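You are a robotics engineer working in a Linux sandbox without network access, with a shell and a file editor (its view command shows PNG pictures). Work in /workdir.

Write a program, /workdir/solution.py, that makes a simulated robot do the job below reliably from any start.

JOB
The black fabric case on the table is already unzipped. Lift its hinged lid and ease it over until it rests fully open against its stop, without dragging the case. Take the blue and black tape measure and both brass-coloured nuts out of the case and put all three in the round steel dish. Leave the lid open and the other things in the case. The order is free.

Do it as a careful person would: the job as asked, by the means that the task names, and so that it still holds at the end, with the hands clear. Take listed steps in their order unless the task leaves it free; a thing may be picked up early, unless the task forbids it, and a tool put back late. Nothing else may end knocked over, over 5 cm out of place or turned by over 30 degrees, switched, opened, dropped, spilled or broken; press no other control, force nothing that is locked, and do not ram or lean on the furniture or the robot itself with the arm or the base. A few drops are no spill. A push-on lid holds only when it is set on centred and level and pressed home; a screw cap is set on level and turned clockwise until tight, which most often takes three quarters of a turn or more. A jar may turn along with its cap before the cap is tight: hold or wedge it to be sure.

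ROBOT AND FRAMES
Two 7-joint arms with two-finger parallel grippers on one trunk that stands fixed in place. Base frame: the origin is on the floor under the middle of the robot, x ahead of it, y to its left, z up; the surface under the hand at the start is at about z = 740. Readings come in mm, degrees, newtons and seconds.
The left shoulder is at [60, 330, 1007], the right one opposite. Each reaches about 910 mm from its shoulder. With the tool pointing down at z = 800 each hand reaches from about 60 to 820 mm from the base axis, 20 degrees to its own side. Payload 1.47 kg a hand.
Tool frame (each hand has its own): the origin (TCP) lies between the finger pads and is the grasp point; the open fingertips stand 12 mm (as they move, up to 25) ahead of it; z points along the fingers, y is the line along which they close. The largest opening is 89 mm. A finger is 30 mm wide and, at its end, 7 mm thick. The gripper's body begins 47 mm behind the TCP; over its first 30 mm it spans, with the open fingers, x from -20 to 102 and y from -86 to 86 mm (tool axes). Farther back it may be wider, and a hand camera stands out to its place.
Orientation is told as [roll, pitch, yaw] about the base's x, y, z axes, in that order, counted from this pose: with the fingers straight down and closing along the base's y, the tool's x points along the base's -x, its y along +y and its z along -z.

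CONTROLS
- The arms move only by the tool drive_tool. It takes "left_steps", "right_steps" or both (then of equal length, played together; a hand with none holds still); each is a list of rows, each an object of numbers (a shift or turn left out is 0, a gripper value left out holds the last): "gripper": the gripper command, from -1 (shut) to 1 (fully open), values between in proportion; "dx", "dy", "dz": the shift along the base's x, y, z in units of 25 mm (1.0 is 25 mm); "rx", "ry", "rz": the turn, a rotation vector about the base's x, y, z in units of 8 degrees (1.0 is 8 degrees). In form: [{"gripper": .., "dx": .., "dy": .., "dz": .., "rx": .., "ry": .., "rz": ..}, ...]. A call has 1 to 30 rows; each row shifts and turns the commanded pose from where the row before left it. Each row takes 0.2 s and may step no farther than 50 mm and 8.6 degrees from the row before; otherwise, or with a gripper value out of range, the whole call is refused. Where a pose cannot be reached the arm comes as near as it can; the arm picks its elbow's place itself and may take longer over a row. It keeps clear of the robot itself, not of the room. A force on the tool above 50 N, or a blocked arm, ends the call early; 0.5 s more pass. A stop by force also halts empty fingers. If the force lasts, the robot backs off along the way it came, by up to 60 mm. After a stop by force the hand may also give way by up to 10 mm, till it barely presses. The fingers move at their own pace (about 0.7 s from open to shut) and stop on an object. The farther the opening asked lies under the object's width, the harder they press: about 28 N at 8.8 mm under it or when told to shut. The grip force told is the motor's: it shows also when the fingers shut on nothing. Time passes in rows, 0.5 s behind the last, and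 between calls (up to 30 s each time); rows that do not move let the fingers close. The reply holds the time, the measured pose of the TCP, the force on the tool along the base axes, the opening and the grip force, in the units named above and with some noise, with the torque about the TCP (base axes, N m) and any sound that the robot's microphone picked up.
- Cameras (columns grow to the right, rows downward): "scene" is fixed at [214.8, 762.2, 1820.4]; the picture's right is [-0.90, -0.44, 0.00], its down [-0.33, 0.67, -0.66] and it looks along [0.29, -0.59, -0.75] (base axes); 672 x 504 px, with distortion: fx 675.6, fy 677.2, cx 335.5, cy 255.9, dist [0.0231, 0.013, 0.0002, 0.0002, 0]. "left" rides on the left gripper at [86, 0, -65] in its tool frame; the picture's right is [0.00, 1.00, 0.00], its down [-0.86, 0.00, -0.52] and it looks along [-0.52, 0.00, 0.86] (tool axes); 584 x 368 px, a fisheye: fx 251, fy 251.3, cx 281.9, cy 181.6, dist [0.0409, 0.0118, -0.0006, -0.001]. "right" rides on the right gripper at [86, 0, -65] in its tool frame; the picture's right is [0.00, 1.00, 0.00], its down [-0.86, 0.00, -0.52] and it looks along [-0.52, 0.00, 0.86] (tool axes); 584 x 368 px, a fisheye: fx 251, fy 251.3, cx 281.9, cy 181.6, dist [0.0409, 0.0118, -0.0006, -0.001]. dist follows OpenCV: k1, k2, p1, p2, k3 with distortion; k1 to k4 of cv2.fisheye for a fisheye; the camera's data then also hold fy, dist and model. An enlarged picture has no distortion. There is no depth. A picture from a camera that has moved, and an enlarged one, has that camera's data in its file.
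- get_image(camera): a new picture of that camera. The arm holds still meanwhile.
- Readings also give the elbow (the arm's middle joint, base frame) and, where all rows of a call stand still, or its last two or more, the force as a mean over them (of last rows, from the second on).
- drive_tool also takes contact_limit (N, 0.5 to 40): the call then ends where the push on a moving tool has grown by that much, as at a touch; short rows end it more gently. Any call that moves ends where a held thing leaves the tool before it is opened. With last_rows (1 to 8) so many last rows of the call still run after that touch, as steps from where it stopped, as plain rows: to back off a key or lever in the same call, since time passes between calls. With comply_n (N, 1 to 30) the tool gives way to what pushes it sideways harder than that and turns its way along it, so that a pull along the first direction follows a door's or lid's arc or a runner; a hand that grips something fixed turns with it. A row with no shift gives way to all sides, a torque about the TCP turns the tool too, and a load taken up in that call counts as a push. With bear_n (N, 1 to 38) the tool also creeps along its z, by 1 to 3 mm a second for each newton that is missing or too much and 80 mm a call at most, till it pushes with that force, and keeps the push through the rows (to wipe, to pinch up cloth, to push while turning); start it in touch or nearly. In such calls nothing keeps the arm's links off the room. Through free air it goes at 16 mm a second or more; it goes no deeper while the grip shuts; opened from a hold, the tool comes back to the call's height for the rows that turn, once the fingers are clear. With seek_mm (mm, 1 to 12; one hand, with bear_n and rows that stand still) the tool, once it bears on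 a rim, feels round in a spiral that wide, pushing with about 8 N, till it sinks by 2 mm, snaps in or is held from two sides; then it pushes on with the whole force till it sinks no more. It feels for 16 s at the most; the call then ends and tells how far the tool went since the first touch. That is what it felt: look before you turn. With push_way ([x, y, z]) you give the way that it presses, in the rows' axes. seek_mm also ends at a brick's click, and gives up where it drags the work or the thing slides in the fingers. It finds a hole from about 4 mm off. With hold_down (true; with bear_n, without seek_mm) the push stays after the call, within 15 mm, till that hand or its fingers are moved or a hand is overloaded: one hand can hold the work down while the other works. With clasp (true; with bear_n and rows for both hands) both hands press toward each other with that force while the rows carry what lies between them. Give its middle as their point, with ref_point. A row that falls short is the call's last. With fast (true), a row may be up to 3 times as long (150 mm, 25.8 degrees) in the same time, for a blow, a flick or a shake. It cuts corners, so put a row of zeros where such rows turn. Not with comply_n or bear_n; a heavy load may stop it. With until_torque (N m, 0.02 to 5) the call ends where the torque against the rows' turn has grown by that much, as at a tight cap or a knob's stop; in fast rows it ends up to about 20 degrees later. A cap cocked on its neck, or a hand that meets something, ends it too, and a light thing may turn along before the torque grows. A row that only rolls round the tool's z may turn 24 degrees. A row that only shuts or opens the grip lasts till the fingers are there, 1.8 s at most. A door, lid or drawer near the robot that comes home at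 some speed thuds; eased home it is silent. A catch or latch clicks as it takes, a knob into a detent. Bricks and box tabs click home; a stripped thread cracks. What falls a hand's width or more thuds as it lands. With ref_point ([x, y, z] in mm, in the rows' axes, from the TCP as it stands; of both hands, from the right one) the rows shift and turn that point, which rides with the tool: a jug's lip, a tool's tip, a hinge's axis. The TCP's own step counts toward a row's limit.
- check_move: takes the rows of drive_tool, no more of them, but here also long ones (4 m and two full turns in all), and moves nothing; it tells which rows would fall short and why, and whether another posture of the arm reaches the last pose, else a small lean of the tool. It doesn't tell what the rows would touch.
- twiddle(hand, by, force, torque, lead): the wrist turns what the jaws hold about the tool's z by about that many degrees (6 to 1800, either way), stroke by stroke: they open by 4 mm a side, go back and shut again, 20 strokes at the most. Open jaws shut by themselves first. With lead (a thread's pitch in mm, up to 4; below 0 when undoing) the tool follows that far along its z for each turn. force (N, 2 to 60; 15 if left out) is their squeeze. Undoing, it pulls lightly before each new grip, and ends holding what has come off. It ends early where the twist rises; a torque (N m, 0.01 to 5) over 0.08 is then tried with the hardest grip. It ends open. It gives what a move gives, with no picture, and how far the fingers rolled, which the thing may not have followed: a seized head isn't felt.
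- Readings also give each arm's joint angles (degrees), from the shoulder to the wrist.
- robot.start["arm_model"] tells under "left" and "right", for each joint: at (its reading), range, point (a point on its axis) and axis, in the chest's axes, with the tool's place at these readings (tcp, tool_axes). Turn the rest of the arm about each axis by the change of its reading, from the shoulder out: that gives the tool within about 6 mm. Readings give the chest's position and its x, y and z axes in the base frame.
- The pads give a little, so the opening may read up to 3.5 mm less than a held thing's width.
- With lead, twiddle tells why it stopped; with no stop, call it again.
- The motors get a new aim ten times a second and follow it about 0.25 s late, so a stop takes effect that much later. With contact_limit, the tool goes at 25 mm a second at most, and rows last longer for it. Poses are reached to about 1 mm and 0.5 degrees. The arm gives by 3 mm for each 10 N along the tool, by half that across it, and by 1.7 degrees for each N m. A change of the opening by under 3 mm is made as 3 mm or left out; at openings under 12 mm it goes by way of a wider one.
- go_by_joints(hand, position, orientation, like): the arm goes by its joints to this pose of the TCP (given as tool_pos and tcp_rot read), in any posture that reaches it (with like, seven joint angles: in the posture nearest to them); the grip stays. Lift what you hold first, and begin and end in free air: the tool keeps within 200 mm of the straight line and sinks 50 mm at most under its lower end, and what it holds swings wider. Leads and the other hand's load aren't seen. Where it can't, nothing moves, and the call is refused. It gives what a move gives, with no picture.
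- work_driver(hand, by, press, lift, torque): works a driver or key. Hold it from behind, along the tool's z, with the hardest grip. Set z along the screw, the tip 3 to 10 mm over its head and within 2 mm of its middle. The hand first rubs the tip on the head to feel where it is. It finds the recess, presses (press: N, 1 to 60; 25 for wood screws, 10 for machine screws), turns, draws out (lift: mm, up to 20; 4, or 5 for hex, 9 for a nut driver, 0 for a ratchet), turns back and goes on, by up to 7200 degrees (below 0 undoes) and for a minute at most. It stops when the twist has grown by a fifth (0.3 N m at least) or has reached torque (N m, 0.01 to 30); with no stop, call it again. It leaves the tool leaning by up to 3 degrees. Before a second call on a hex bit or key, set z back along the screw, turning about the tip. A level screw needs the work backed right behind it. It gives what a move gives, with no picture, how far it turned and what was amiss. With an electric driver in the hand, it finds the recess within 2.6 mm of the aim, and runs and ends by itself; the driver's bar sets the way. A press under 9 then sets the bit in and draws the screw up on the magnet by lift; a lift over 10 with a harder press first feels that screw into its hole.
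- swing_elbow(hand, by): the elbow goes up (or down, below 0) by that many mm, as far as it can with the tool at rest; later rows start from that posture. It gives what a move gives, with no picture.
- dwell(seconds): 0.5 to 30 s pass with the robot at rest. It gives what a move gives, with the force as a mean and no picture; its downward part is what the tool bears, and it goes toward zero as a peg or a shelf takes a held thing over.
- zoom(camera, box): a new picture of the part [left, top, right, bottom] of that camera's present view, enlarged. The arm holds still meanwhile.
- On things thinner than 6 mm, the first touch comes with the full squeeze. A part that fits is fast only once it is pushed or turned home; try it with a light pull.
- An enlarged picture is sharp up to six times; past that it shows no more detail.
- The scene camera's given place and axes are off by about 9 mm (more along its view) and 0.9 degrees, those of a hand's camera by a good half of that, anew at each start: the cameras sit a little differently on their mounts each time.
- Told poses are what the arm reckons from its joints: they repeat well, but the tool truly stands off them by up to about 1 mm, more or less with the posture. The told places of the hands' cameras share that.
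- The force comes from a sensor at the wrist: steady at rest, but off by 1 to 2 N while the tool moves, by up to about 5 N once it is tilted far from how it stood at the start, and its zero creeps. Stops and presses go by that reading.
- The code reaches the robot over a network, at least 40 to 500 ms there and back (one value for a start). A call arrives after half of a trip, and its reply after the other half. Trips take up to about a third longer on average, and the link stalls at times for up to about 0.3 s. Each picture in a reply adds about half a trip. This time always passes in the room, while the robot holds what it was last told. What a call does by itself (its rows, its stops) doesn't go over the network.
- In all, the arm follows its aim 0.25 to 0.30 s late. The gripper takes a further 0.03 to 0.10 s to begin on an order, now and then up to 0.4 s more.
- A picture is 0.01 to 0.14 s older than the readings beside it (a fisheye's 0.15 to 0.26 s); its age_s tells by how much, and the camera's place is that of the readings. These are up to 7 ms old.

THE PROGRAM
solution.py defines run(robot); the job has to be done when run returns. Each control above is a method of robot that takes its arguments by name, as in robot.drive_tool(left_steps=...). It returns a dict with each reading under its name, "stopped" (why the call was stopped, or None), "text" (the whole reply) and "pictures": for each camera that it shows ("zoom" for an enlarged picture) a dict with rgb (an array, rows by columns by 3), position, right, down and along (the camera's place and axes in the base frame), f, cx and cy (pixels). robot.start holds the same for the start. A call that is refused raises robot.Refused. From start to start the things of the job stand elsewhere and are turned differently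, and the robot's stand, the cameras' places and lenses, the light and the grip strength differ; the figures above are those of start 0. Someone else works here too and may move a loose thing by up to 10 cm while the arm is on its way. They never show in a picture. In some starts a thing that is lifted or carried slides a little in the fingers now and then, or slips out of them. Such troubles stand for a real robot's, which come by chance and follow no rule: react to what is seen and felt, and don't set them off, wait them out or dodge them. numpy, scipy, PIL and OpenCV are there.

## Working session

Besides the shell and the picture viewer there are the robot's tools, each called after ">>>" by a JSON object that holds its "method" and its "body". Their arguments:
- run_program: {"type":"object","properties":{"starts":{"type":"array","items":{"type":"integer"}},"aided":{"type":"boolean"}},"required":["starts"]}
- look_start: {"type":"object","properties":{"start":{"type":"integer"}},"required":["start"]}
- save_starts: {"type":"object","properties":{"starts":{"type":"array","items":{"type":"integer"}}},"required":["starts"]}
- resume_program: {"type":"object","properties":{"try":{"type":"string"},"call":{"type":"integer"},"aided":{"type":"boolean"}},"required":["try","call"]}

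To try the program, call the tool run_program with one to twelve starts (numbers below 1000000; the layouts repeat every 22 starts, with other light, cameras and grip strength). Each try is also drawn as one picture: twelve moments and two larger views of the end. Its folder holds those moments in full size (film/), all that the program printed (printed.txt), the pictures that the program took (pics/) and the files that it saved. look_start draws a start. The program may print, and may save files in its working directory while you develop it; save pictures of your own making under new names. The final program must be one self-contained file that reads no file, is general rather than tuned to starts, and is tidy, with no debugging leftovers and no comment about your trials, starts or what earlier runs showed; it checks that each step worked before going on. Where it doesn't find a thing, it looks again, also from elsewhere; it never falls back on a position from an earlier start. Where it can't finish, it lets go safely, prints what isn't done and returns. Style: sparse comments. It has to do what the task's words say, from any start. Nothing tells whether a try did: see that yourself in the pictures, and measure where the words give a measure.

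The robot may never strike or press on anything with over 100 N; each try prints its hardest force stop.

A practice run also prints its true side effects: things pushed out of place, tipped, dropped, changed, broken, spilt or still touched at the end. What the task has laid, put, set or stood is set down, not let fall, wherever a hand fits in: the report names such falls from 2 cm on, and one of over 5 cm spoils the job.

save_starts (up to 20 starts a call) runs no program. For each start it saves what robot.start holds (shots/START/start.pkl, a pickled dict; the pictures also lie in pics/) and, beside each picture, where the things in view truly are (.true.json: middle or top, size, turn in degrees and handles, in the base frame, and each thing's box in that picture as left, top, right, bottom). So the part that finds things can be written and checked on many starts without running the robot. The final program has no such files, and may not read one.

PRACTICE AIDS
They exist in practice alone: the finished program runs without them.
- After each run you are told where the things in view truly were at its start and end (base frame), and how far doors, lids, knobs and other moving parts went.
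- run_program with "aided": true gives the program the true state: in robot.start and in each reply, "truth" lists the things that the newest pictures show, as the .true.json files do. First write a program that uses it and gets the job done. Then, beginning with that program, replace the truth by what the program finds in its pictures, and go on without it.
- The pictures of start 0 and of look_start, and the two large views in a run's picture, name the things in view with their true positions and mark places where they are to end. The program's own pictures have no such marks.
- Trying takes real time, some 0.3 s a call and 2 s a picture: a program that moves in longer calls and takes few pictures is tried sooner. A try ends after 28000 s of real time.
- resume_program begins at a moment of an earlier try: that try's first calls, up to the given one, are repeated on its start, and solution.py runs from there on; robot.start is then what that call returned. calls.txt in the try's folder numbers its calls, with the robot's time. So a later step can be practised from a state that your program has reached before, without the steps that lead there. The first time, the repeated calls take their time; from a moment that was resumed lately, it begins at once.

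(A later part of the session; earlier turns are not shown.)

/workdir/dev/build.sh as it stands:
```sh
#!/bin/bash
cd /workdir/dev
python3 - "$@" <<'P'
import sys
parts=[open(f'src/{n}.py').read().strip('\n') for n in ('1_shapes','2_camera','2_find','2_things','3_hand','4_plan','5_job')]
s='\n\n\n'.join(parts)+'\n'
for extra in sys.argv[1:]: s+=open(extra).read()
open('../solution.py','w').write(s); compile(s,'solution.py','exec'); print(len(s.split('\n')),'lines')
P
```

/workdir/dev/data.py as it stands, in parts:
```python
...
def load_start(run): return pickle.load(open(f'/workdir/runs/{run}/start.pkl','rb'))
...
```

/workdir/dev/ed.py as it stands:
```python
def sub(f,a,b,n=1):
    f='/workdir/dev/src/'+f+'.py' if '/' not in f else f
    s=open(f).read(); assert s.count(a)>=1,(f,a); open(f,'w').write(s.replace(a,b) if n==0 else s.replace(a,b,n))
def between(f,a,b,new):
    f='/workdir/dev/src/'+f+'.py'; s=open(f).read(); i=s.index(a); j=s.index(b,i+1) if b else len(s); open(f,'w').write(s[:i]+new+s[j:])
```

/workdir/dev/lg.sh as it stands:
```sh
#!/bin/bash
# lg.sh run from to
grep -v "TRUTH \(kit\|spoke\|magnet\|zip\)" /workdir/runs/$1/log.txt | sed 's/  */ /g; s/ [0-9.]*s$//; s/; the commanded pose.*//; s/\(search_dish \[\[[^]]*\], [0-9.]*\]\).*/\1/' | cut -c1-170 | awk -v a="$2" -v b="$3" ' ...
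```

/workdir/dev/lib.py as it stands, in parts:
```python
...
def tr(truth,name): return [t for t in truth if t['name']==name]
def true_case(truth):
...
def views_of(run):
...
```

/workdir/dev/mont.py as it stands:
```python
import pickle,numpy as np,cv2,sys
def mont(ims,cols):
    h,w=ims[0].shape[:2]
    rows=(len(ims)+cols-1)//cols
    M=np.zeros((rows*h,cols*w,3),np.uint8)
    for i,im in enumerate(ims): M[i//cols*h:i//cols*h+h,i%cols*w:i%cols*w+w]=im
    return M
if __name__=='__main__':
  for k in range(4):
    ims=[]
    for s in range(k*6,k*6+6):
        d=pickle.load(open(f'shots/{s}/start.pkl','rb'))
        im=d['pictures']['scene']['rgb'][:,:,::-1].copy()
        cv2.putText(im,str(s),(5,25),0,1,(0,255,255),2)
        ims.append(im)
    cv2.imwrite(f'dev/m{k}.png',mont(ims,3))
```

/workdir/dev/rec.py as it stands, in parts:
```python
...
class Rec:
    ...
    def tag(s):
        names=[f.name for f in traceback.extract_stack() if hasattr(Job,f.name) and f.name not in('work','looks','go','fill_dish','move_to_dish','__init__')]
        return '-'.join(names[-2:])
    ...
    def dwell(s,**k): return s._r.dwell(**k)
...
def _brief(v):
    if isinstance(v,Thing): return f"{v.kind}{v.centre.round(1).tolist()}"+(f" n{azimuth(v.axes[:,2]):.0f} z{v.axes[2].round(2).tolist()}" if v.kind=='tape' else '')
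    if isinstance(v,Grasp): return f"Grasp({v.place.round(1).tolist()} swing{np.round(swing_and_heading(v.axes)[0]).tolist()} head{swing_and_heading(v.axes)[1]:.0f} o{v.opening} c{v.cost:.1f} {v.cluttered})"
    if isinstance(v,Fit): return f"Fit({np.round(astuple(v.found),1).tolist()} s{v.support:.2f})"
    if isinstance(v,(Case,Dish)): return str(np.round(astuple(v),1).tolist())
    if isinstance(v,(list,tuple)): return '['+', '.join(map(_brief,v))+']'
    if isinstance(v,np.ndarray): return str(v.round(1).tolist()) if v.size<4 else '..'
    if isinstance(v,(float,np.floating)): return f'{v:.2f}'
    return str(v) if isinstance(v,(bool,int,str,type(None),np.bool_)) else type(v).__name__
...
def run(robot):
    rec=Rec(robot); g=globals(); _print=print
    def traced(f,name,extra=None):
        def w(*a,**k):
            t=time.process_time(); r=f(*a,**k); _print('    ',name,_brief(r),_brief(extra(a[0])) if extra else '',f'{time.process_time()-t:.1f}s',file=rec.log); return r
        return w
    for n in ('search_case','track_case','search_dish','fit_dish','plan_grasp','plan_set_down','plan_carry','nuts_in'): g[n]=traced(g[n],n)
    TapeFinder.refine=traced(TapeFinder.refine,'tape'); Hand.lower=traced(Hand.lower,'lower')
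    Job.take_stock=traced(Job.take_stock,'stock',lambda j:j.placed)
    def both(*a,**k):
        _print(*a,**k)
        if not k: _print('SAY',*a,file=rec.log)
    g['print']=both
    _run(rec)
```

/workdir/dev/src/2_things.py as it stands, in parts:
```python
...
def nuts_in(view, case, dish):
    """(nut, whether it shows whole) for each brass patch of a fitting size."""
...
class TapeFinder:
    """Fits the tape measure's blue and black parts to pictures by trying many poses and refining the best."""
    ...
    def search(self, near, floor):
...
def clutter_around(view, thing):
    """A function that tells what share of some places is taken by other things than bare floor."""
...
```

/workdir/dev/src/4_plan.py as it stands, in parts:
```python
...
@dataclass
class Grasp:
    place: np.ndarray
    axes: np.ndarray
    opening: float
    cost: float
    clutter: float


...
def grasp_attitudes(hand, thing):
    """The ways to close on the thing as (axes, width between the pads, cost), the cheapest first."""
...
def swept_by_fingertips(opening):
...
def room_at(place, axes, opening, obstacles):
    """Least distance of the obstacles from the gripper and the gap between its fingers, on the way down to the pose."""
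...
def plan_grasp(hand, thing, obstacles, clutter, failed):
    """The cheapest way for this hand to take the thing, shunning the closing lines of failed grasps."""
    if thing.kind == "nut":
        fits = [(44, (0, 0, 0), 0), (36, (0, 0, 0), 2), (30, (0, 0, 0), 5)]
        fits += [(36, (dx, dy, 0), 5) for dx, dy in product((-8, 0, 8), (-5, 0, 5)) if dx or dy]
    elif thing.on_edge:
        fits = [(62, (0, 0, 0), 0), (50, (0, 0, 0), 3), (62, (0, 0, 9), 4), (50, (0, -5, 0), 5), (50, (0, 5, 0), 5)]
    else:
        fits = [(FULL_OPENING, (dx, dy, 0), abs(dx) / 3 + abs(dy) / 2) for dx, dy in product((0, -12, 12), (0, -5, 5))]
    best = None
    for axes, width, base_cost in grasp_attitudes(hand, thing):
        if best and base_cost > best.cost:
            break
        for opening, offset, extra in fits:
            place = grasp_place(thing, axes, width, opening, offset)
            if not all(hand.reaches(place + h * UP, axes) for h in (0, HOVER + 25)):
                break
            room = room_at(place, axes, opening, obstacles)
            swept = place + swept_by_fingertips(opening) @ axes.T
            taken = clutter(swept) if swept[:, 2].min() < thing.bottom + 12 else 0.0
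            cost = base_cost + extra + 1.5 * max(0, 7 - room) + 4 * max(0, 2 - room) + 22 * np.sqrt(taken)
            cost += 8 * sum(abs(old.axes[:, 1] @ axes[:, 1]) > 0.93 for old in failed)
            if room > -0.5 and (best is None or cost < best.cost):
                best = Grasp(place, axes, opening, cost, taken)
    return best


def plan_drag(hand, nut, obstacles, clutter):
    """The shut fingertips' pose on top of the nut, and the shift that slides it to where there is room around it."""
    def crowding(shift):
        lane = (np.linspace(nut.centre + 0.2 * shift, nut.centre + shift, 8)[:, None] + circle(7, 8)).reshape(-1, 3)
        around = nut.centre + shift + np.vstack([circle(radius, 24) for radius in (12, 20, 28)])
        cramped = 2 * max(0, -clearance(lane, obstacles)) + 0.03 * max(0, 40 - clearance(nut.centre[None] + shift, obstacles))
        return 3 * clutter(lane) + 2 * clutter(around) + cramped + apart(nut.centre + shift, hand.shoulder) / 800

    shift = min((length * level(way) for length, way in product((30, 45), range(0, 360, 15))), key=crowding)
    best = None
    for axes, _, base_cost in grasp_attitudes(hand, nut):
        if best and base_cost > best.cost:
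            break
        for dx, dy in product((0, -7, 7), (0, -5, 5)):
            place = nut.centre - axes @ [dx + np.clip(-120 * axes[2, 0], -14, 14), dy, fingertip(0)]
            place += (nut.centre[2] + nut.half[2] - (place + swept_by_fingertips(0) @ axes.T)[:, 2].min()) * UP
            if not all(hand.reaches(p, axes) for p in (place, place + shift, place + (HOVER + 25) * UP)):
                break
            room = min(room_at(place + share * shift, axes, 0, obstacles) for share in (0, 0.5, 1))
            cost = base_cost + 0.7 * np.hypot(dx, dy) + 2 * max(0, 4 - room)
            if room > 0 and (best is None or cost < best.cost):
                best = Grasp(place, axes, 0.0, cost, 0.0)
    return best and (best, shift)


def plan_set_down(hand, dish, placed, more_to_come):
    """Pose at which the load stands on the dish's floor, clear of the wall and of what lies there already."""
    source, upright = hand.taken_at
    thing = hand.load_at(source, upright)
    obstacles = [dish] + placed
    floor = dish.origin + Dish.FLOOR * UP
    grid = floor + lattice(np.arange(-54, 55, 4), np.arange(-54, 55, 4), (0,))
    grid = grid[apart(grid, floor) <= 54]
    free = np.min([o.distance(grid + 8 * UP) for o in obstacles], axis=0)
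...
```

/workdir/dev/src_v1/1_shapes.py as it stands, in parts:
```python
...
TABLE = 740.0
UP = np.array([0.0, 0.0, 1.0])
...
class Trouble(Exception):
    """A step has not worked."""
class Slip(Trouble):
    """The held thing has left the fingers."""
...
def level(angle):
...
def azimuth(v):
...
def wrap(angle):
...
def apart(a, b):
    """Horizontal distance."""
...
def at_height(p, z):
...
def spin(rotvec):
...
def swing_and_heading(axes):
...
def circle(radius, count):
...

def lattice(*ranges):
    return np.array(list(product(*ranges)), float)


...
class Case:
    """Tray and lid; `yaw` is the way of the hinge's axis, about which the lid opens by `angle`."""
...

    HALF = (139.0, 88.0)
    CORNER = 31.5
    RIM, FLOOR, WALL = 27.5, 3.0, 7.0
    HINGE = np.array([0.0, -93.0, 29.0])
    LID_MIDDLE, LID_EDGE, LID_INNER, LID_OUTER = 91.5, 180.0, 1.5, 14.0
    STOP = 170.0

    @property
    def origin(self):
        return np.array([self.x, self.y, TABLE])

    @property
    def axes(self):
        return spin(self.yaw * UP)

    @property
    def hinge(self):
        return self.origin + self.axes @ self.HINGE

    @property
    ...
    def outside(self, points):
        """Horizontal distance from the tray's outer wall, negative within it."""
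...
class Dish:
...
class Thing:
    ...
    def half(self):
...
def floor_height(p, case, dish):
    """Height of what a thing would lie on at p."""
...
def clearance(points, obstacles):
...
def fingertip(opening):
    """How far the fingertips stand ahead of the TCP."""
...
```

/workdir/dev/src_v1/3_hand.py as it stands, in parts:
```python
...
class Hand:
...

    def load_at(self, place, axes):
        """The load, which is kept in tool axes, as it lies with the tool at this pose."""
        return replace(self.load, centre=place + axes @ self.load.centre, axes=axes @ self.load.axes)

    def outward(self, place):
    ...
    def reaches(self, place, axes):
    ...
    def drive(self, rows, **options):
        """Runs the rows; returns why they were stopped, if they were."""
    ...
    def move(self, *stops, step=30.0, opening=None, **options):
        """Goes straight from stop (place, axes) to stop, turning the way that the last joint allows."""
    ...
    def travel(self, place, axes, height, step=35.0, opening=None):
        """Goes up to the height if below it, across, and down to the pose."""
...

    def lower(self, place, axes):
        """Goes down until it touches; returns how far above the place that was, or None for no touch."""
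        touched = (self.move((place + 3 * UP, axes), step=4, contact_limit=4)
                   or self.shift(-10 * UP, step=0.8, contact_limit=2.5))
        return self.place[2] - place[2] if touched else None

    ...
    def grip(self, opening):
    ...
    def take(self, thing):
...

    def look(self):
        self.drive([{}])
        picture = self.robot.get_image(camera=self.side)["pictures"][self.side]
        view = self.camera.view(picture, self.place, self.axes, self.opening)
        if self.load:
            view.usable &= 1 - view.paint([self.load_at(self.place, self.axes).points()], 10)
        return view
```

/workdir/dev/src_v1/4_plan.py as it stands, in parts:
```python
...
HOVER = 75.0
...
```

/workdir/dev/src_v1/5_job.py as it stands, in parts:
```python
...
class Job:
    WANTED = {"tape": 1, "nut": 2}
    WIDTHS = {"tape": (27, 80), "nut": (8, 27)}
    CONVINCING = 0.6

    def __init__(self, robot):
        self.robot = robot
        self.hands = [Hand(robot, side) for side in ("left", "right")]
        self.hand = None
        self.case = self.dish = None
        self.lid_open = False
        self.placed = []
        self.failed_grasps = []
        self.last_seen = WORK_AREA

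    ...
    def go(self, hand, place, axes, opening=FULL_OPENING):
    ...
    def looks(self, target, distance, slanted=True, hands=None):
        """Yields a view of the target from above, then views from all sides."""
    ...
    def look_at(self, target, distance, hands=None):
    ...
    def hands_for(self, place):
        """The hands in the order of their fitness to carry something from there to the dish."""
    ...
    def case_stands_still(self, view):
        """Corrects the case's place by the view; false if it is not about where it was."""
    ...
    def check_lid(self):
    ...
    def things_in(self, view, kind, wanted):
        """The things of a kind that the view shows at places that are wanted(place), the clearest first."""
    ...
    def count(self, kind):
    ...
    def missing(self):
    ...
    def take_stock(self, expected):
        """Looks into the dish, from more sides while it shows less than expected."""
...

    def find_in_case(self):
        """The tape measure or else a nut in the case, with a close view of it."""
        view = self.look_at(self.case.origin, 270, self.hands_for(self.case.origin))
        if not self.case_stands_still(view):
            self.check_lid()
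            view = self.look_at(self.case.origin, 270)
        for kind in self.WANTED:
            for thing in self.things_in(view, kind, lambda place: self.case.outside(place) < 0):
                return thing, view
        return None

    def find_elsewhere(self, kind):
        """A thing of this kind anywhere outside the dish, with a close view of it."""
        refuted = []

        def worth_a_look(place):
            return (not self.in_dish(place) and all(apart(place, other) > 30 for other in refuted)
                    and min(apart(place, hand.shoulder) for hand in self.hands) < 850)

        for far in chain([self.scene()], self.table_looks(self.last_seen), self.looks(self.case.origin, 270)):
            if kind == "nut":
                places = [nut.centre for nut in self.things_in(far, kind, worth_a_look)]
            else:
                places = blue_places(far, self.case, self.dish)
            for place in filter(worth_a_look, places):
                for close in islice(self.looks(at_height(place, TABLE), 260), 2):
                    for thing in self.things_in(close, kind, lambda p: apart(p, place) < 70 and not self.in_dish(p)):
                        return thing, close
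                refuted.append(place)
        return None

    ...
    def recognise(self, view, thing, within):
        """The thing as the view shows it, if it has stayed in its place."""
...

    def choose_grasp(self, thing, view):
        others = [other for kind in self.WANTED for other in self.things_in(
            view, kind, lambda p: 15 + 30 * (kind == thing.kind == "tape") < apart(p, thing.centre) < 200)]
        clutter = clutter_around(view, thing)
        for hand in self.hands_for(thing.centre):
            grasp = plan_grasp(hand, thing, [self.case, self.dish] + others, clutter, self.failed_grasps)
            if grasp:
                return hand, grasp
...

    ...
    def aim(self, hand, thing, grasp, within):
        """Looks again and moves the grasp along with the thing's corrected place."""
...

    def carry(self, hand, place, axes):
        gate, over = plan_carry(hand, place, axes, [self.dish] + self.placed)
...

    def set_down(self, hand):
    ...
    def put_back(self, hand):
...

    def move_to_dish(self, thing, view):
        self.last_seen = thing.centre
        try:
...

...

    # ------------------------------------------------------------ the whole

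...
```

```bash
cd /workdir/dev; python3 - <<'E'
from ed import *
sub('4_plan','''class Grasp:
    place''','''class Grasp:
    hand: Hand
    place''')
sub('4_plan','''    cost: float
    clutter: float
''','''    cost: float
    clutter: float = 0.0
''')
sub('4_plan','best = Grasp(place, axes, opening, cost, taken)','best = Grasp(hand, place, axes, opening, cost, taken)')
between('4_plan','def plan_drag','def plan_set_down','''def plan_slide(nut, obstacles, clutter, shoulder):
    """The shift along the floor that takes a nut to where there is room around it."""
    def crowding(shift):
        goal = nut.centre + shift
        lane = (np.linspace(nut.centre + 0.2 * shift, goal, 8)[:, None] + circle(7, 8)).reshape(-1, 3)
        around = goal + np.vstack([circle(radius, 24) for radius in (12, 20, 28)])
        cramped = 2 * max(0, -clearance(lane, obstacles)) + 0.03 * max(0, 40 - clearance(goal[None], obstacles))
        return 3 * clutter(lane) + 2 * clutter(around) + cramped + apart(goal, shoulder) / 800

    return min((length * level(way) for length, way in product((30, 45), range(0, 360, 15))), key=crowding)


def plan_press(hand, nut, obstacles, shift):
    """The cheapest way for this hand to stand its shut fingertips on the nut and follow the shift."""
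    best = None
    for axes, _, base_cost in grasp_attitudes(hand, nut):
        if best and base_cost > best.cost:
            break
        for dx, dy in product((0, -7, 7), (0, -5, 5)):
            place = nut.centre - axes @ [dx + np.clip(-120 * axes[2, 0], -14, 14), dy, fingertip(0)]
            place += (nut.centre[2] + nut.half[2] - (place + swept_by_fingertips(0) @ axes.T)[:, 2].min()) * UP
            if not all(hand.reaches(p, axes) for p in (place, place + shift, place + (HOVER + 25) * UP)):
                break
            room = min(room_at(place + share * shift, axes, 0, obstacles) for share in (0, 0.5, 1))
            cost = base_cost + 0.7 * np.hypot(dx, dy) + 2 * max(0, 4 - room)
            if room > 0 and (best is None or cost < best.cost):
                best = Grasp(hand, place, axes, 0.0, cost)
    return best


''')
sub('3_hand','''    def load_at(self''','''    @property
    def burden(self):
        return -self.reply[f"{self.side}_contact_force"][2]

    def load_at(self''')
sub('3_hand','''    def lower(self, place, axes):''','''    def rise_to(self, height):
        self.shift(max(height - self.place[2], 0) * UP, step=12)

    def lower(self, place, axes):''')
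sub('3_hand','''    def look(self):
        self.drive([{}])
''','''    def rest(self):
        self.drive([{}])

    def look(self):
        self.rest()
''')
sub('1_shapes','''def lattice(*ranges):''','''def first(candidates):
    return next(filter(None, candidates), None)


def lattice(*ranges):''')
sub('5_job','''    WIDTHS = {"tape": (27, 80), "nut": (8, 27)}
''','''    WIDTHS = {"tape": (27, 80), "nut": (8, 23)}
    HEAVIEST = {"tape": 4.0, "nut": 1.2}
''')
sub('5_job','''        self.failed_grasps = []
''','''        self.failures = []
        self.slides = 0
''')
between('5_job','    def find_in_case','    def find_elsewhere','''    def find_in_case(self):
        """The tape measure or else a nut in the case, with a close view of it; what keeps failing comes last."""
        view = self.look_at(self.case.origin, 270, self.hands_for(self.case.origin))
        if not self.case_stands_still(view):
            self.check_lid()
            view = self.look_at(self.case.origin, 270)
        things = [thing for kind in self.WANTED for thing in self.things_in(view, kind, lambda p: self.case.outside(p) < 0)]
        return things and (min(things, key=lambda thing: len(self.failed_grasps(thing)) // 2), view)

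''')
between('5_job','    def choose_grasp','    def carry(','''    def aim(self, thing, grasp, within):
        """Looks again and moves the grasp along with the thing's corrected place."""
        seen = self.recognise(grasp.hand.look(), thing, within)
        turn = spin(wrap(azimuth(seen.axes[:, 2]) - azimuth(thing.axes[:, 2])) * UP * thing.on_edge)
        centre = at_height(seen.centre, thing.centre[2])
        grasp.place, grasp.axes = centre + turn @ (grasp.place - thing.centre), turn @ grasp.axes
        return replace(seen, centre=centre)

    def approach(self, thing, grasp):
        """Brings the fingers close over the thing; returns it as it was last seen."""
        self.go(grasp.hand, grasp.place + HOVER * UP, grasp.axes, grasp.opening)
        thing = self.aim(thing, grasp, 14)
        if grasp.hand.move((grasp.place + (25 if thing.kind == "nut" else 50) * UP, grasp.axes), step=12):
            raise Trouble("the fingers met something")
        return self.aim(thing, grasp, 7) if grasp.opening else thing

    def get_around(self, thing, grasp):
        hand = grasp.hand
        if thing.kind == "nut":
            touch = hand.lower(grasp.place, grasp.axes)
            if touch is None or touch > 4:
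                raise Trouble("the fingers did not get down beside the nut")
            hand.shift(2.5 * UP, step=2)
        elif hand.move((grasp.place, grasp.axes), step=4, contact_limit=4):
            if hand.place[2] > grasp.place[2] + 8:
                raise Trouble("the fingers did not get down beside the tape")
            hand.shift(4 * UP, step=2)
        self.recognise(hand.look(), thing, 9)

    def lift(self, thing, grasp, tare):
        """Shuts the fingers and lifts a little; lets go again if the width or the weight is not the thing's."""
        hand, (least, most) = grasp.hand, self.WIDTHS[thing.kind]
        hand.grip(0)
        if least < hand.opening < most:
            hand.take(thing)
            hand.shift(15 * UP, step=5)
            hand.rest()
            if hand.burden - tare < self.HEAVIEST[thing.kind]:
                return
            hand.move(hand.taken_at, step=3)
            hand.load = None
        hand.grip(grasp.opening)
        raise Trouble(f"the fingers did not close on the {thing.kind} alone")

    def pick_up(self, thing, grasp):
        try:
            thing = self.approach(thing, grasp)
            tare = grasp.hand.burden
            self.get_around(thing, grasp)
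            self.lift(thing, grasp, tare)
        except Trouble:
            self.failures.append((thing, grasp))
            grasp.hand.rise_to(grasp.place[2] + HOVER)
            raise

    def slide_free(self, nut, obstacles, clutter):
        """Slides a nut under the shut fingertips to where there is room to grasp it."""
        hands = self.hands_for(nut.centre)
        shift = plan_slide(nut, obstacles, clutter, hands[0].shoulder)
        press = first(plan_press(hand, nut, obstacles, shift) for hand in hands)
        if not press:
            raise Trouble("no hand reaches the nut")
        try:
            self.approach(nut, press)
            if press.hand.lower(press.place, press.axes) is None:
                raise Trouble("the fingertips missed the nut")
            press.hand.shift(shift, step=3, bear_n=3, push_way=(-UP).tolist())
        finally:
            press.hand.rise_to(press.place[2] + HOVER)

''')
between('5_job','    def move_to_dish','    # ------------------------------------------------------------ the whole','''    def move_to_dish(self, thing, grasp):
        try:
            self.pick_up(thing, grasp)
            try:
                self.set_down(grasp.hand)
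            finally:
                if grasp.hand.load:
                    self.put_back(grasp.hand)
        except Slip as slip:
            print(slip)
            self.last_seen = grasp.hand.place
            self.robot.dwell(seconds=3)
            if apart(self.last_seen, self.dish.origin) > 2 * Dish.RIM_RADIUS:
                return
        self.take_stock({kind: min(self.count(kind) + (kind == thing.kind), number) for kind, number in self.WANTED.items()})

    def failed_grasps(self, thing):
        return [grasp for old, grasp in self.failures if old.kind == thing.kind and apart(old.centre, thing.centre) < 20]

    def from_two_sides(self, tape, view):
        """The tape measure as the view and a slanted one show it, which also tells whether it lies propped up."""
        for other in islice(self.looks(at_height(tape.centre, TABLE), 270), 1, 3):
            seen, match = TapeFinder([view, other]).search(tape.centre, floor_height(tape.centre, self.case, self.dish))
            if match > self.CONVINCING:
                return seen
        return tape

    def work_on(self, thing, view):
        """Moves the thing to the dish, or, if it is a nut that is hemmed in, onto free floor."""
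        self.last_seen, failed = thing.centre, self.failed_grasps(thing)
        if failed and thing.kind == "tape":
            thing = self.from_two_sides(thing, view)
        others = [other for kind in self.WANTED for other in self.things_in(
            view, kind, lambda p: 15 + 30 * (kind == thing.kind == "tape") < apart(p, thing.centre) < 200)]
        obstacles, clutter = [self.case, self.dish] + others, clutter_around(view, thing)
        grasp = first(plan_grasp(hand, thing, obstacles, clutter, failed) for hand in self.hands_for(thing.centre))
        hemmed_in = not grasp or self.slides < 2 and (grasp.clutter > 0.05 or len(failed) > 1)
        if thing.kind == "nut" and hemmed_in:
            self.slides += 1
            self.slide_free(thing, obstacles, clutter)
        elif grasp:
            self.slides = 0
            self.move_to_dish(thing, grasp)
        else:
            raise Trouble("no hand reaches the tape")

    def fill_dish(self):
        for _ in range(16):
            found = self.find_in_case() or first(map(self.find_elsewhere, self.missing()))
            if not found:
                return
            try:
                self.work_on(*found)
            except Trouble as trouble:
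                print(trouble)

''')
sub('/workdir/dev/rec.py','{v.cluttered})','{v.clutter:.3f})')
sub('/workdir/dev/rec.py',"'plan_grasp',","'plan_grasp','plan_slide','plan_press',")
sub('/workdir/dev/rec.py',"'move_to_dish',","'move_to_dish','work_on',")
E
./build.sh; cat > t_cl2.py <<'E'
from lib import *
for f in ('3_hand','4_plan'): exec(compile(open(f'src/{f}.py').read(),f,'exec'))
for run in sorted(glob.glob('/workdir/runs/0[01][901]_start*')):
    run=os.path.basename(run)
    if not run.startswith(('009','010','011')) or run in('011_start18','011_start19','011_start20'): continue
    class R: start=load_start(run)
    hand=Hand(R,'left'); out=[]; case=None
    for p in views_of(run):
        case=true_case(p['truth']) or case
        if not p['tag'].startswith('find_in_case') or tr(p['truth'],'tape measure') and case.outside(np.array(tr(p['truth'],'tape measure')[0]['centre']))<0: continue
        nuts=[n for n,w in nuts_in(p['view'],case,None) if case.outside(n.centre)<0]
        for n in nuts:
            g=plan_grasp(hand,n,[case]+[m for m in nuts if m is not n],clutter_around(p['view'],n),[]); out.append(f'{g.clutter:.3f}/{g.cost:.0f}')
    print(run,*out)
E
python3 t_cl2.py
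```

```text
1549 lines
009_start0
009_start7
010_start10 0.000/0 0.001/1 0.001/1 0.006/2
010_start12 0.000/4 0.000/1 0.000/1
010_start13 0.000/4 0.001/2 0.000/1 0.000/1 0.001/2 0.000/1 0.000/1
010_start14 0.000/3 0.002/2 0.002/2 0.005/5 0.004/4
010_start15 0.000/0 0.002/1 0.003/1
010_start2 0.000/3 0.002/2 0.003/2
010_start4 0.000/0 0.000/0 0.000/0 0.014/10 0.000/3
010_start6 0.003/1 0.007/2 0.006/2
010_start8 0.000/4 0.002/2 0.002/2
010_start9 0.000/3 0.006/3 0.004/2
011_start10 0.001/1 0.002/2 0.002/1
011_start17 0.000/4 0.000/1 0.001/2
011_start21 0.000/4 0.000/1 0.000/1
```

```bash
cd /workdir/dev; sed -i 's/\bdef first(/def first_of(/; s/ first(plan_/ first_of(plan_/; s/ first(map(/ first_of(map(/' src/*.py; grep -n "first_of" src/*.py; cat > fault2.py <<'E'


_run3=run
def run(robot):
    seed=int(abs(robot.start['left_tool_pos'][0]*10+robot.start['right_tool_pos'][2]*10))
    rng=np.random.default_rng(seed); todo=list(rng.permutation(['wall','key','disc','hex','corner','on','keywall']))[:4]
    set_down=Job.set_down
    def faulty(self,hand):
        if hand.load.kind=='nut' and todo:
            what=todo.pop(); c=self.case
            def L(x,y): return c.origin+c.axes@spin(-12*UP)@np.array([x-768,y-138,0.])
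            def C(x,y): return c.origin+c.axes@[x,y,0.]
            p={'wall':lambda:C(rng.uniform(-100,30),rng.choice([-69,69])),'key':lambda:L(835,111)+30*level(rng.uniform(100,290)),
               'disc':lambda:L(840,187)+40*level(rng.uniform(150,260)),'hex':lambda:L(681,124)+14*level(20+rng.choice([0,180]))+rng.uniform(-25,25)*level(110),
               'corner':lambda:C(-117,rng.choice([-66,66])),'on':lambda:[L(828,108),L(825,180)][rng.integers(2)],'keywall':lambda:C(rng.uniform(33,45),-63)}[what]()
            print('FAULT',what,p.round())
            goal=at_height(p,TABLE+Case.RIM+11 if what in('wall','corner','keywall') else TABLE+22)
            for lean in range(0,50,3):
                heading=swing_and_heading(hand.axes)[1]; axes=spin(lean*level(hand.outward(p)-90))@hand.axes
                place=goal-axes@hand.load.centre
                if hand.reaches(place,axes) and hand.reaches(place+50*UP,axes): break
            hand.travel(place,axes,TABLE+95,step=15)
            hand.load=None; hand.grip(28); hand.shift(60*UP)
            raise Slip('nut')
        set_down(self,hand)
    Job.set_down=faulty
    _run3(robot)
E
./build.sh rec.py fault2.py
```

```text
src/1_shapes.py:95:def first_of(candidates):
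src/5_job.py:295:        press = first_of(plan_press(hand, nut, obstacles, shift) for hand in hands)
src/5_job.py:369:        grasp = first_of(plan_grasp(hand, thing, obstacles, clutter, failed) for hand in self.hands_for(thing.centre))
src/5_job.py:382:            found = self.find_in_case() or first_of(map(self.find_elsewhere, self.missing()))
1632 lines
```

>>> {"method": "run_program", "body": {"starts": [19,20,3], "aided": true}}

```text
start 19: the program ran to its end; ended at 692 s after 451 calls; force stops 0; side effects: axle nut was let fall 2 cm into its place; picture: runs/013_start19/film.png
truly, at the start (base frame, mm): case lid middle [776.0, 99.0, 845.0], turned to 49.6 degrees (shut 0.0, open 170.0); tape measure middle [785.0, 140.0, 776.0], turned 10.0 degrees; parts dish middle [352.0, 20.0, 761.0], turned 72.0 degrees; axle nut middle [755.0, 176.0, 748.0], turned -90.0 degrees; axle nut middle [761.0, 101.0, 748.0], turned -70.0 degrees; plus key middle [616.0, 346.0, 785.0], slid to -0.0 (shut 0.0, open 2.0); power key middle [603.0, 344.0, 771.0], slid to -0.0 (shut 0.0, open 2.0); handlebar display middle [633.0, 319.0, 767.0], turned -90.0 degrees; minus key middle [590.0, 343.0, 757.0], slid to -0.0 (shut 0.0, open 2.0)
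truly, at the end (base frame, mm): case lid middle [806.0, -40.0, 774.0], turned to 170.0 degrees (shut 0.0, open 170.0); tape measure middle [334.0, 5.0, 787.0], turned -46.0 degrees; parts dish middle [352.0, 20.0, 761.0], turned 72.0 degrees; axle nut middle [365.0, 55.0, 759.0], turned -143.0 degrees; axle nut middle [825.0, 86.0, 748.0], turned -83.0 degrees; plus key middle [616.0, 346.0, 785.0], slid to -0.0 (shut 0.0, open 2.0); power key middle [603.0, 344.0, 771.0], slid to -0.0 (shut 0.0, open 2.0); minus key middle [590.0, 343.0, 757.0], slid to -0.0 (shut 0.0, open 2.0); display lead middle [623.0, 439.0, 752.0]; handlebar display middle [633.0, 319.0, 767.0], turned -90.0 degrees
truly, parts that move: case lid turns from 0 (shut) to 170 (open) degrees: 49.6 at the start, 49.6 to 170 on the way, 170 at the end; plus key slides from 0 (shut) to 2 (open) mm: -0 at the start, -0 to -0 on the way, -0 at the end; power key slides from 0 (shut) to 2 (open) mm: -0 at the start, -0 to -0 on the way, -0 at the end; minus key slides from 0 (shut) to 2 (open) mm: -0 at the start, -0 to -0 on the way, -0 at the end; right clamp screw turns from 0 (shut) to 360 (open) degrees: -0 at the start, -0 to -0 on the way, -0 at the end; zip slider slides from 0 (shut) to 197 (open) mm: 197 at the start, 196.9 to 197 on the way, 196.9 at the end; right clamp band turns from 0 (shut) to 15 (open) degrees: 0 at the start, 0 to 0 on the way, 0 at the end; left clamp screw turns from 0 (shut) to 360 (open) degrees: 0 at the start, 0 to 0 on the way, 0 at the end
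FAULT keywall [824.  87. 740.]
the nut slipped out of the fingers
the nut is not where it was
the nut is not where it was
the fingers did not get down beside the nut
the nut is not where it was
the nut is not where it was
the fingers did not get down beside the nut
FAULT wall [759.  67. 740.]
the nut slipped out of the fingers
FAULT hex [693. 135. 740.]
the nut slipped out of the fingers
the nut is not where it was
FAULT corner [640. 179. 740.]
the nut slipped out of the fingers
the nut is not where it was
the nut is not where it was
the fingers did not get down beside the nut
the nut is not where it was
the nut is not where it was
the fingers did not get down beside the nut
the nut is not where it was
the nut is not where it was
the fingers did not get down beside the nut
the nut is not where it was
the nut is not where it was
the fingers did not get down beside the nut
the nut is not where it was
the nut is not where it was
the fingers did not get down beside the nut
the nut is not where it was
the nut is not where it was
the fingers did not get down beside the nut
the nut is not where it was
Not done: 1 x nut not in the dish

start 20: the program ran to its end; ended at 714 s after 406 calls; force stops 0; side effects: none; picture: runs/013_start20/film.png
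truly, at the start (base frame, mm): case lid middle [726.0, 48.0, 845.0], turned to 49.6 degrees (shut 0.0, open 170.0); tape measure middle [735.0, 89.0, 776.0], turned 10.0 degrees; parts dish middle [282.0, 72.0, 761.0], turned 45.0 degrees; axle nut middle [705.0, 126.0, 748.0], turned -90.0 degrees; axle nut middle [711.0, 50.0, 748.0], turned -70.0 degrees; plus key middle [566.0, 296.0, 785.0], slid to -0.0 (shut 0.0, open 2.0); power key middle [553.0, 294.0, 771.0], slid to -0.0 (shut 0.0, open 2.0); handlebar display middle [583.0, 269.0, 767.0], turned -90.0 degrees; minus key middle [540.0, 292.0, 757.0], slid to -0.0 (shut 0.0, open 2.0)
truly, at the end (base frame, mm): case lid middle [746.0, -86.0, 774.0], turned to 170.0 degrees (shut 0.0, open 170.0); tape measure middle [262.0, 59.0, 787.0], turned -49.0 degrees; parts dish middle [282.0, 72.0, 761.0], turned 45.0 degrees; axle nut middle [288.0, 106.0, 759.0], turned -154.0 degrees; axle nut middle [308.0, 70.0, 759.0], turned 176.0 degrees; display lead middle [573.0, 389.0, 752.0]; plus key middle [566.0, 296.0, 785.0], slid to -0.0 (shut 0.0, open 2.0); power key middle [553.0, 294.0, 771.0], slid to -0.0 (shut 0.0, open 2.0); minus key middle [540.0, 292.0, 757.0], slid to -0.0 (shut 0.0, open 2.0); handlebar display middle [583.0, 269.0, 767.0], turned -90.0 degrees; cut-off brake middle [618.0, -358.0, 756.0], turned -90.0 degrees
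truly, parts that move: case lid turns from 0 (shut) to 170 (open) degrees: 49.6 at the start, 49.6 to 170 on the way, 170 at the end; plus key slides from 0 (shut) to 2 (open) mm: -0 at the start, -0 to -0 on the way, -0 at the end; power key slides from 0 (shut) to 2 (open) mm: -0 at the start, -0 to -0 on the way, -0 at the end; minus key slides from 0 (shut) to 2 (open) mm: -0 at the start, -0 to -0 on the way, -0 at the end; right clamp screw turns from 0 (shut) to 360 (open) degrees: -0 at the start, -0 to -0 on the way, -0 at the end; zip slider slides from 0 (shut) to 197 (open) mm: 197 at the start, 197 to 197 on the way, 197 at the end; right clamp band turns from 0 (shut) to 15 (open) degrees: 0 at the start, 0 to 0 on the way, 0 at the end; left clamp screw turns from 0 (shut) to 360 (open) degrees: 0 at the start, 0 to 0 on the way, 0 at the end
FAULT key [769.  38. 740.]
the nut slipped out of the fingers
the fingers did not get down beside the nut
the fingers did not get down beside the nut
FAULT on [774. 130. 740.]
the nut slipped out of the fingers
FAULT wall [750.  25. 740.]
the nut slipped out of the fingers
the fingers did not close on the nut alone
the fingers did not close on the nut alone
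FAULT keywall [759.  41. 740.]
the nut slipped out of the fingers
Done: the lid is open and all three things are in the dish.

start 3: the program ran to its end; ended at 622 s after 390 calls; force stops 0; side effects: none; picture: runs/013_start3/film.png
truly, at the start (base frame, mm): case lid middle [776.0, 98.0, 845.0], turned to 49.6 degrees (shut 0.0, open 170.0); tape measure middle [785.0, 139.0, 776.0], turned 10.0 degrees; parts dish middle [377.0, 166.0, 761.0], turned -115.0 degrees; axle nut middle [755.0, 176.0, 748.0], turned -90.0 degrees; axle nut middle [761.0, 100.0, 748.0], turned -70.0 degrees
truly, at the end (base frame, mm): case lid middle [809.0, -41.0, 774.0], turned to 170.0 degrees (shut 0.0, open 170.0); tape measure middle [367.0, 144.0, 787.0], turned -27.0 degrees; parts dish middle [377.0, 166.0, 761.0], turned -115.0 degrees; axle nut middle [843.0, 76.0, 748.0], turned -91.0 degrees; axle nut middle [709.0, 108.0, 748.0], turned -52.0 degrees; plus key middle [616.0, 346.0, 785.0], slid to -0.0 (shut 0.0, open 2.0); power key middle [603.0, 344.0, 771.0], slid to -0.0 (shut 0.0, open 2.0); minus key middle [590.0, 342.0, 757.0], slid to -0.0 (shut 0.0, open 2.0); display lead middle [623.0, 439.0, 752.0]; handlebar display middle [633.0, 319.0, 767.0], turned -90.0 degrees
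truly, parts that move: case lid turns from 0 (shut) to 170 (open) degrees: 49.6 at the start, 49.6 to 170 on the way, 170 at the end; minus key slides from 0 (shut) to 2 (open) mm: -0 at the start, -0 to -0 on the way, -0 at the end; power key slides from 0 (shut) to 2 (open) mm: -0 at the start, -0 to -0 on the way, -0 at the end; plus key slides from 0 (shut) to 2 (open) mm: -0 at the start, -0 to -0 on the way, -0 at the end; right clamp screw turns from 0 (shut) to 360 (open) degrees: -0 at the start, -0 to -0 on the way, -0 at the end; zip slider slides from 0 (shut) to 197 (open) mm: 197 at the start, 197 to 197 on the way, 197 at the end; right clamp band turns from 0 (shut) to 15 (open) degrees: 0 at the start, 0 to 0 on the way, 0 at the end; left clamp screw turns from 0 (shut) to 360 (open) degrees: 0 at the start, 0 to 0 on the way, 0 at the end
FAULT on [831. 109. 740.]
the nut slipped out of the fingers
the nut is not where it was
the nut is not where it was
FAULT hex [705. 109. 740.]
the nut slipped out of the fingers
FAULT keywall [824.  86. 740.]
the nut slipped out of the fingers
the nut is not where it was
the nut is not where it was
the fingers did not close on the nut alone
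the nut is not where it was
the nut is not where it was
the nut is not where it was
the nut is not where it was
the nut is not where it was
the nut is not where it was
the nut is not where it was
the nut is not where it was
the nut is not where it was
the nut is not where it was
the nut is not where it was
the nut is not where it was
the nut is not where it was
the nut is not where it was
the nut is not where it was
the nut is not where it was
the nut is not where it was
the nut is not where it was
the nut is not where it was
the nut is not where it was
the nut is not where it was
the nut is not where it was
the nut is not where it was
Not done: 2 x nut not in the dish
```

```bash
cd /workdir/dev; ./lg.sh 013_start19 18 34 | grep -v "search_dish\|find_in_case-look_at\] " | cut -c1-165 | head -90
```

```text
 PIC 18 left approach-aim
 nuts_in []
[slide_free] t158.1 left [825.6, 89.4, 857.6] [0.1, 28.0, 177.6] F[-0.1, -0.3, -0.1] w0.0 q[54.1, 40.3, 11.3]
SAY the nut is not where it was
 PIC 19 left find_in_case-look_at
 track_case Fit([768.1, 139.4, 12.3, 169.3] s0.76)
 nuts_in [[nut[825.0, 84.3, 748.5], True], [nut[755.5, 174.8, 748.5], True]]
 nuts_in [[nut[825.0, 84.3, 748.5], True], [nut[755.5, 174.8, 748.5], True]]
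 plan_grasp Grasp([822.0, 101.2, 773.2] swing[-43.0, -22.0, 0.0] head-63 o36 c43.6 0.179)
 plan_slide [-39.0, 22.5, 0.0]
 plan_press Grasp([826.2, 89.3, 783.0] swing[-1.0, -28.0, 0.0] head-3 o0.0 c11.0 0.000)
[slide_free-approach] t167.8 left [826.1, 89.0, 858.3] [0.0, 27.6, 177.2] F[0.1, -0.2, -0.4] w0.0 q[53.2, 41.2, 10.7]
 PIC 20 left approach-aim
 nuts_in []
[slide_free] t169.7 left [826.2, 89.3, 858.6] [0.0, 27.6, 177.2] F[0.0, -0.4, -0.3] w0.0 q[53.2, 41.2, 10.7]
SAY the nut is not where it was
 PIC 21 left find_in_case-look_at
 track_case Fit([768.3, 139.6, 12.3, 169.2] s0.76)
 nuts_in [[nut[825.1, 84.2, 748.5], True], [nut[755.6, 174.9, 748.5], True]]
 nuts_in [[nut[825.1, 84.2, 748.5], True], [nut[755.6, 174.9, 748.5], True]]
 plan_grasp Grasp([822.1, 101.1, 773.2] swing[-43.0, -22.0, 0.0] head-63 o36 c45.2 0.176)
[pick_up-approach] t179.8 left [821.5, 101.1, 847.4] [0.3, 47.7, 117.4] F[-0.6, 0.4, -0.4] w36.0 q[59.2, 40.1, -85.1]
 PIC 22 left approach-aim
 nuts_in [[nut[824.9, 85.3, 748.5], True]]
[pick_up-approach] t182.5 left [822.3, 102.6, 798.7] [-0.1, 48.2, 117.2] F[-0.9, 0.1, 0.1] w36.0 q[57.6, 37.1, -89.2]
 PIC 23 left approach-aim
 nuts_in [[nut[825.6, 85.7, 748.5], True]]
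[pick_up-get_around] t185.7 left [822.8, 103.3, 780.1] [-0.1, 48.1, 117.1] F[-0.2, -0.2, 0.6] w36.0 q[56.1, 36.6, -90.1] stopped in row 6 (left hand): TOUCH
 lower 6.91
[pick_up] t187.6 left [822.6, 102.9, 847.8] [-0.1, 48.0, 117.1] F[-0.4, 0.2, -0.1] w36.0 q[59.3, 39.7, -85.3]
SAY the fingers did not get down beside the nut
 PIC 24 left find_in_case-look_at
 track_case Fit([768.3, 139.6, 12.3, 169.3] s0.77)
 nuts_in [[nut[825.2, 84.5, 748.5], True], [nut[755.7, 174.9, 748.5], True]]
 nuts_in [[nut[825.2, 84.5, 748.5], True], [nut[755.7, 174.9, 748.5], True]]
 plan_grasp Grasp([822.2, 101.3, 773.2] swing[-43.0, -22.0, 0.0] head-63 o36 c52.1 0.183)
 plan_slide [-39.0, 22.5, 0.0]
 plan_press Grasp([826.4, 89.5, 783.0] swing[-1.0, -28.0, 0.0] head-3 o0.0 c11.0 0.000)
[slide_free-approach] t199.2 left [825.9, 88.5, 858.7] [0.1, 27.7, 177.4] F[-0.3, -0.6, 0.0] w0.0 q[53.4, 40.7, 12.0]
 PIC 25 left approach-aim
 nuts_in []
[slide_free] t201.1 left [825.9, 88.6, 858.8] [0.1, 27.8, 177.3] F[-0.4, -0.6, -0.2] w0.0 q[53.6, 40.6, 11.9]
SAY the nut is not where it was
 PIC 26 left find_in_case-look_at
 track_case Fit([768.1, 139.5, 12.3, 169.3] s0.75)
 nuts_in [[nut[825.0, 84.4, 748.5], True], [nut[755.4, 174.6, 748.5], True]]
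 nuts_in [[nut[825.0, 84.4, 748.5], True], [nut[755.4, 174.6, 748.5], True]]
 plan_grasp Grasp([822.0, 101.2, 773.2] swing[-43.0, -22.0, 0.0] head-63 o36 c52.4 0.185)
 plan_slide [-39.0, 22.5, 0.0]
 plan_press Grasp([826.2, 89.3, 783.0] swing[-1.0, -28.0, 0.0] head-3 o0.0 c11.0 0.000)
[slide_free-approach] t211.6 left [826.5, 88.7, 857.9] [0.0, 28.1, 176.8] F[-0.3, -0.2, -0.2] w0.0 q[54.2, 39.9, 10.9]
 PIC 27 left approach-aim
 nuts_in []
[slide_free] t213.5 left [826.5, 88.8, 858.2] [0.1, 28.1, 176.8] F[-0.5, -0.2, -0.1] w0.0 q[54.3, 39.8, 10.8]
SAY the nut is not where it was
 PIC 28 left find_in_case-look_at
 track_case Fit([768.2, 139.6, 12.3, 169.2] s0.76)
 nuts_in [[nut[825.2, 84.3, 748.5], True], [nut[755.4, 174.8, 748.5], True]]
 nuts_in [[nut[825.2, 84.3, 748.5], True], [nut[755.4, 174.8, 748.5], True]]
 plan_grasp Grasp([822.2, 101.1, 773.2] swing[-43.0, -22.0, 0.0] head-63 o36 c53.0 0.182)
[pick_up-approach] t223.2 left [822.4, 101.8, 849.1] [-0.4, 48.1, 116.7] F[-0.5, 0.0, -0.1] w35.5 q[59.4, 39.4, -85.1]
 PIC 29 left approach-aim
 nuts_in [[nut[825.0, 85.0, 748.5], True]]
[pick_up-approach] t225.9 left [822.4, 101.1, 797.9] [-0.4, 48.1, 116.7] F[-0.5, 0.1, 0.1] w35.5 q[57.4, 36.7, -88.6]
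 PIC 30 left approach-aim
 nuts_in [[nut[825.6, 85.9, 748.5], True]]
[pick_up-get_around] t229.1 left [823.3, 103.3, 780.4] [0.3, 47.9, 117.7] F[-0.1, 0.0, 0.5] w35.5 q[56.0, 36.1, -88.7] stopped in row 6 (left hand): TOUCH
 lower 7.21
[pick_up] t231.0 left [823.0, 103.6, 847.7] [0.3, 47.8, 117.8] F[-0.7, 0.3, -0.2] w35.5 q[59.3, 39.3, -83.9]
SAY the fingers did not get down beside the nut
 PIC 31 left find_in_case-look_at
 track_case Fit([768.3, 139.6, 12.3, 169.2] s0.76)
 nuts_in [[nut[825.3, 84.2, 748.5], True], [nut[755.5, 174.9, 748.5], True]]
 nuts_in [[nut[825.3, 84.2, 748.5], True], [nut[755.5, 174.9, 748.5], True]]
 plan_grasp Grasp([756.1, 174.8, 769.6] swing[-1.0, -4.0, 0.0] head-13 o44 c1.2 0.000)
[pick_up-approach] t237.3 left [756.6, 174.5, 844.1] [-0.2, 3.9, 167.5] F[0.1, 0.0, 0.2] w43.9 q[53.2, 67.4, -5.5]
 PIC 32 left approach-aim
 nuts_in [[nut[826.0, 85.7, 748.5], True], [nut[756.4, 175.8, 748.5], True]]
[pick_up-approach] t240.0 left [757.0, 175.2, 794.9] [0.3, 4.0, 167.1] F[-0.2, -0.1, 0.2] w43.9 q[56.0, 61.5, -6.7]
 PIC 33 left approach-aim
 nuts_in [[nut[825.7, 85.7, 748.5], True], [nut[756.6, 175.8, 748.5], True]]
[pick_up-get_around] t242.9 left [757.7, 175.2, 772.1] [-0.2, 3.8, 167.6] F[-0.1, -0.2, -0.2] w43.9 q[55.4, 59.9, -5.9]
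[pick_up-get_around] t245.4 left [757.8, 175.7, 768.1] [-0.2, 3.8, 167.6] F[-0.2, 0.2, 0.5] w43.9 q[55.4, 59.6, -6.0] stopped in row 9 (left hand): TOUCH
 lower -1.50
[pick_up-get_around] t246.5 left [757.7, 175.6, 770.3] [-0.2, 3.8, 167.6] F[-0.1, 0.0, -0.2] w43.9 q[55.5, 59.7, -5.9]
 PIC 34 left pick_up-get_around
 nuts_in [[nut[825.6, 85.5, 748.5], True], [nut[756.8, 175.6, 748.5], True]]
[pick_up-lift] t249.2 left [757.7, 175.6, 770.2] [-0.2, 3.8, 167.6] F[-0.2, 0.2, -0.2] w21.6 q[55.5, 59.7, -5.9]
[pick_up-lift] t250.4 left [757.7, 175.6, 785.2] [-0.3, 3.9, 167.5] F[0.0, 0.2, -0.3] w21.6 q[55.6, 61.0, -5.8]
SAY FAULT wall [759. 67. 740.]
```

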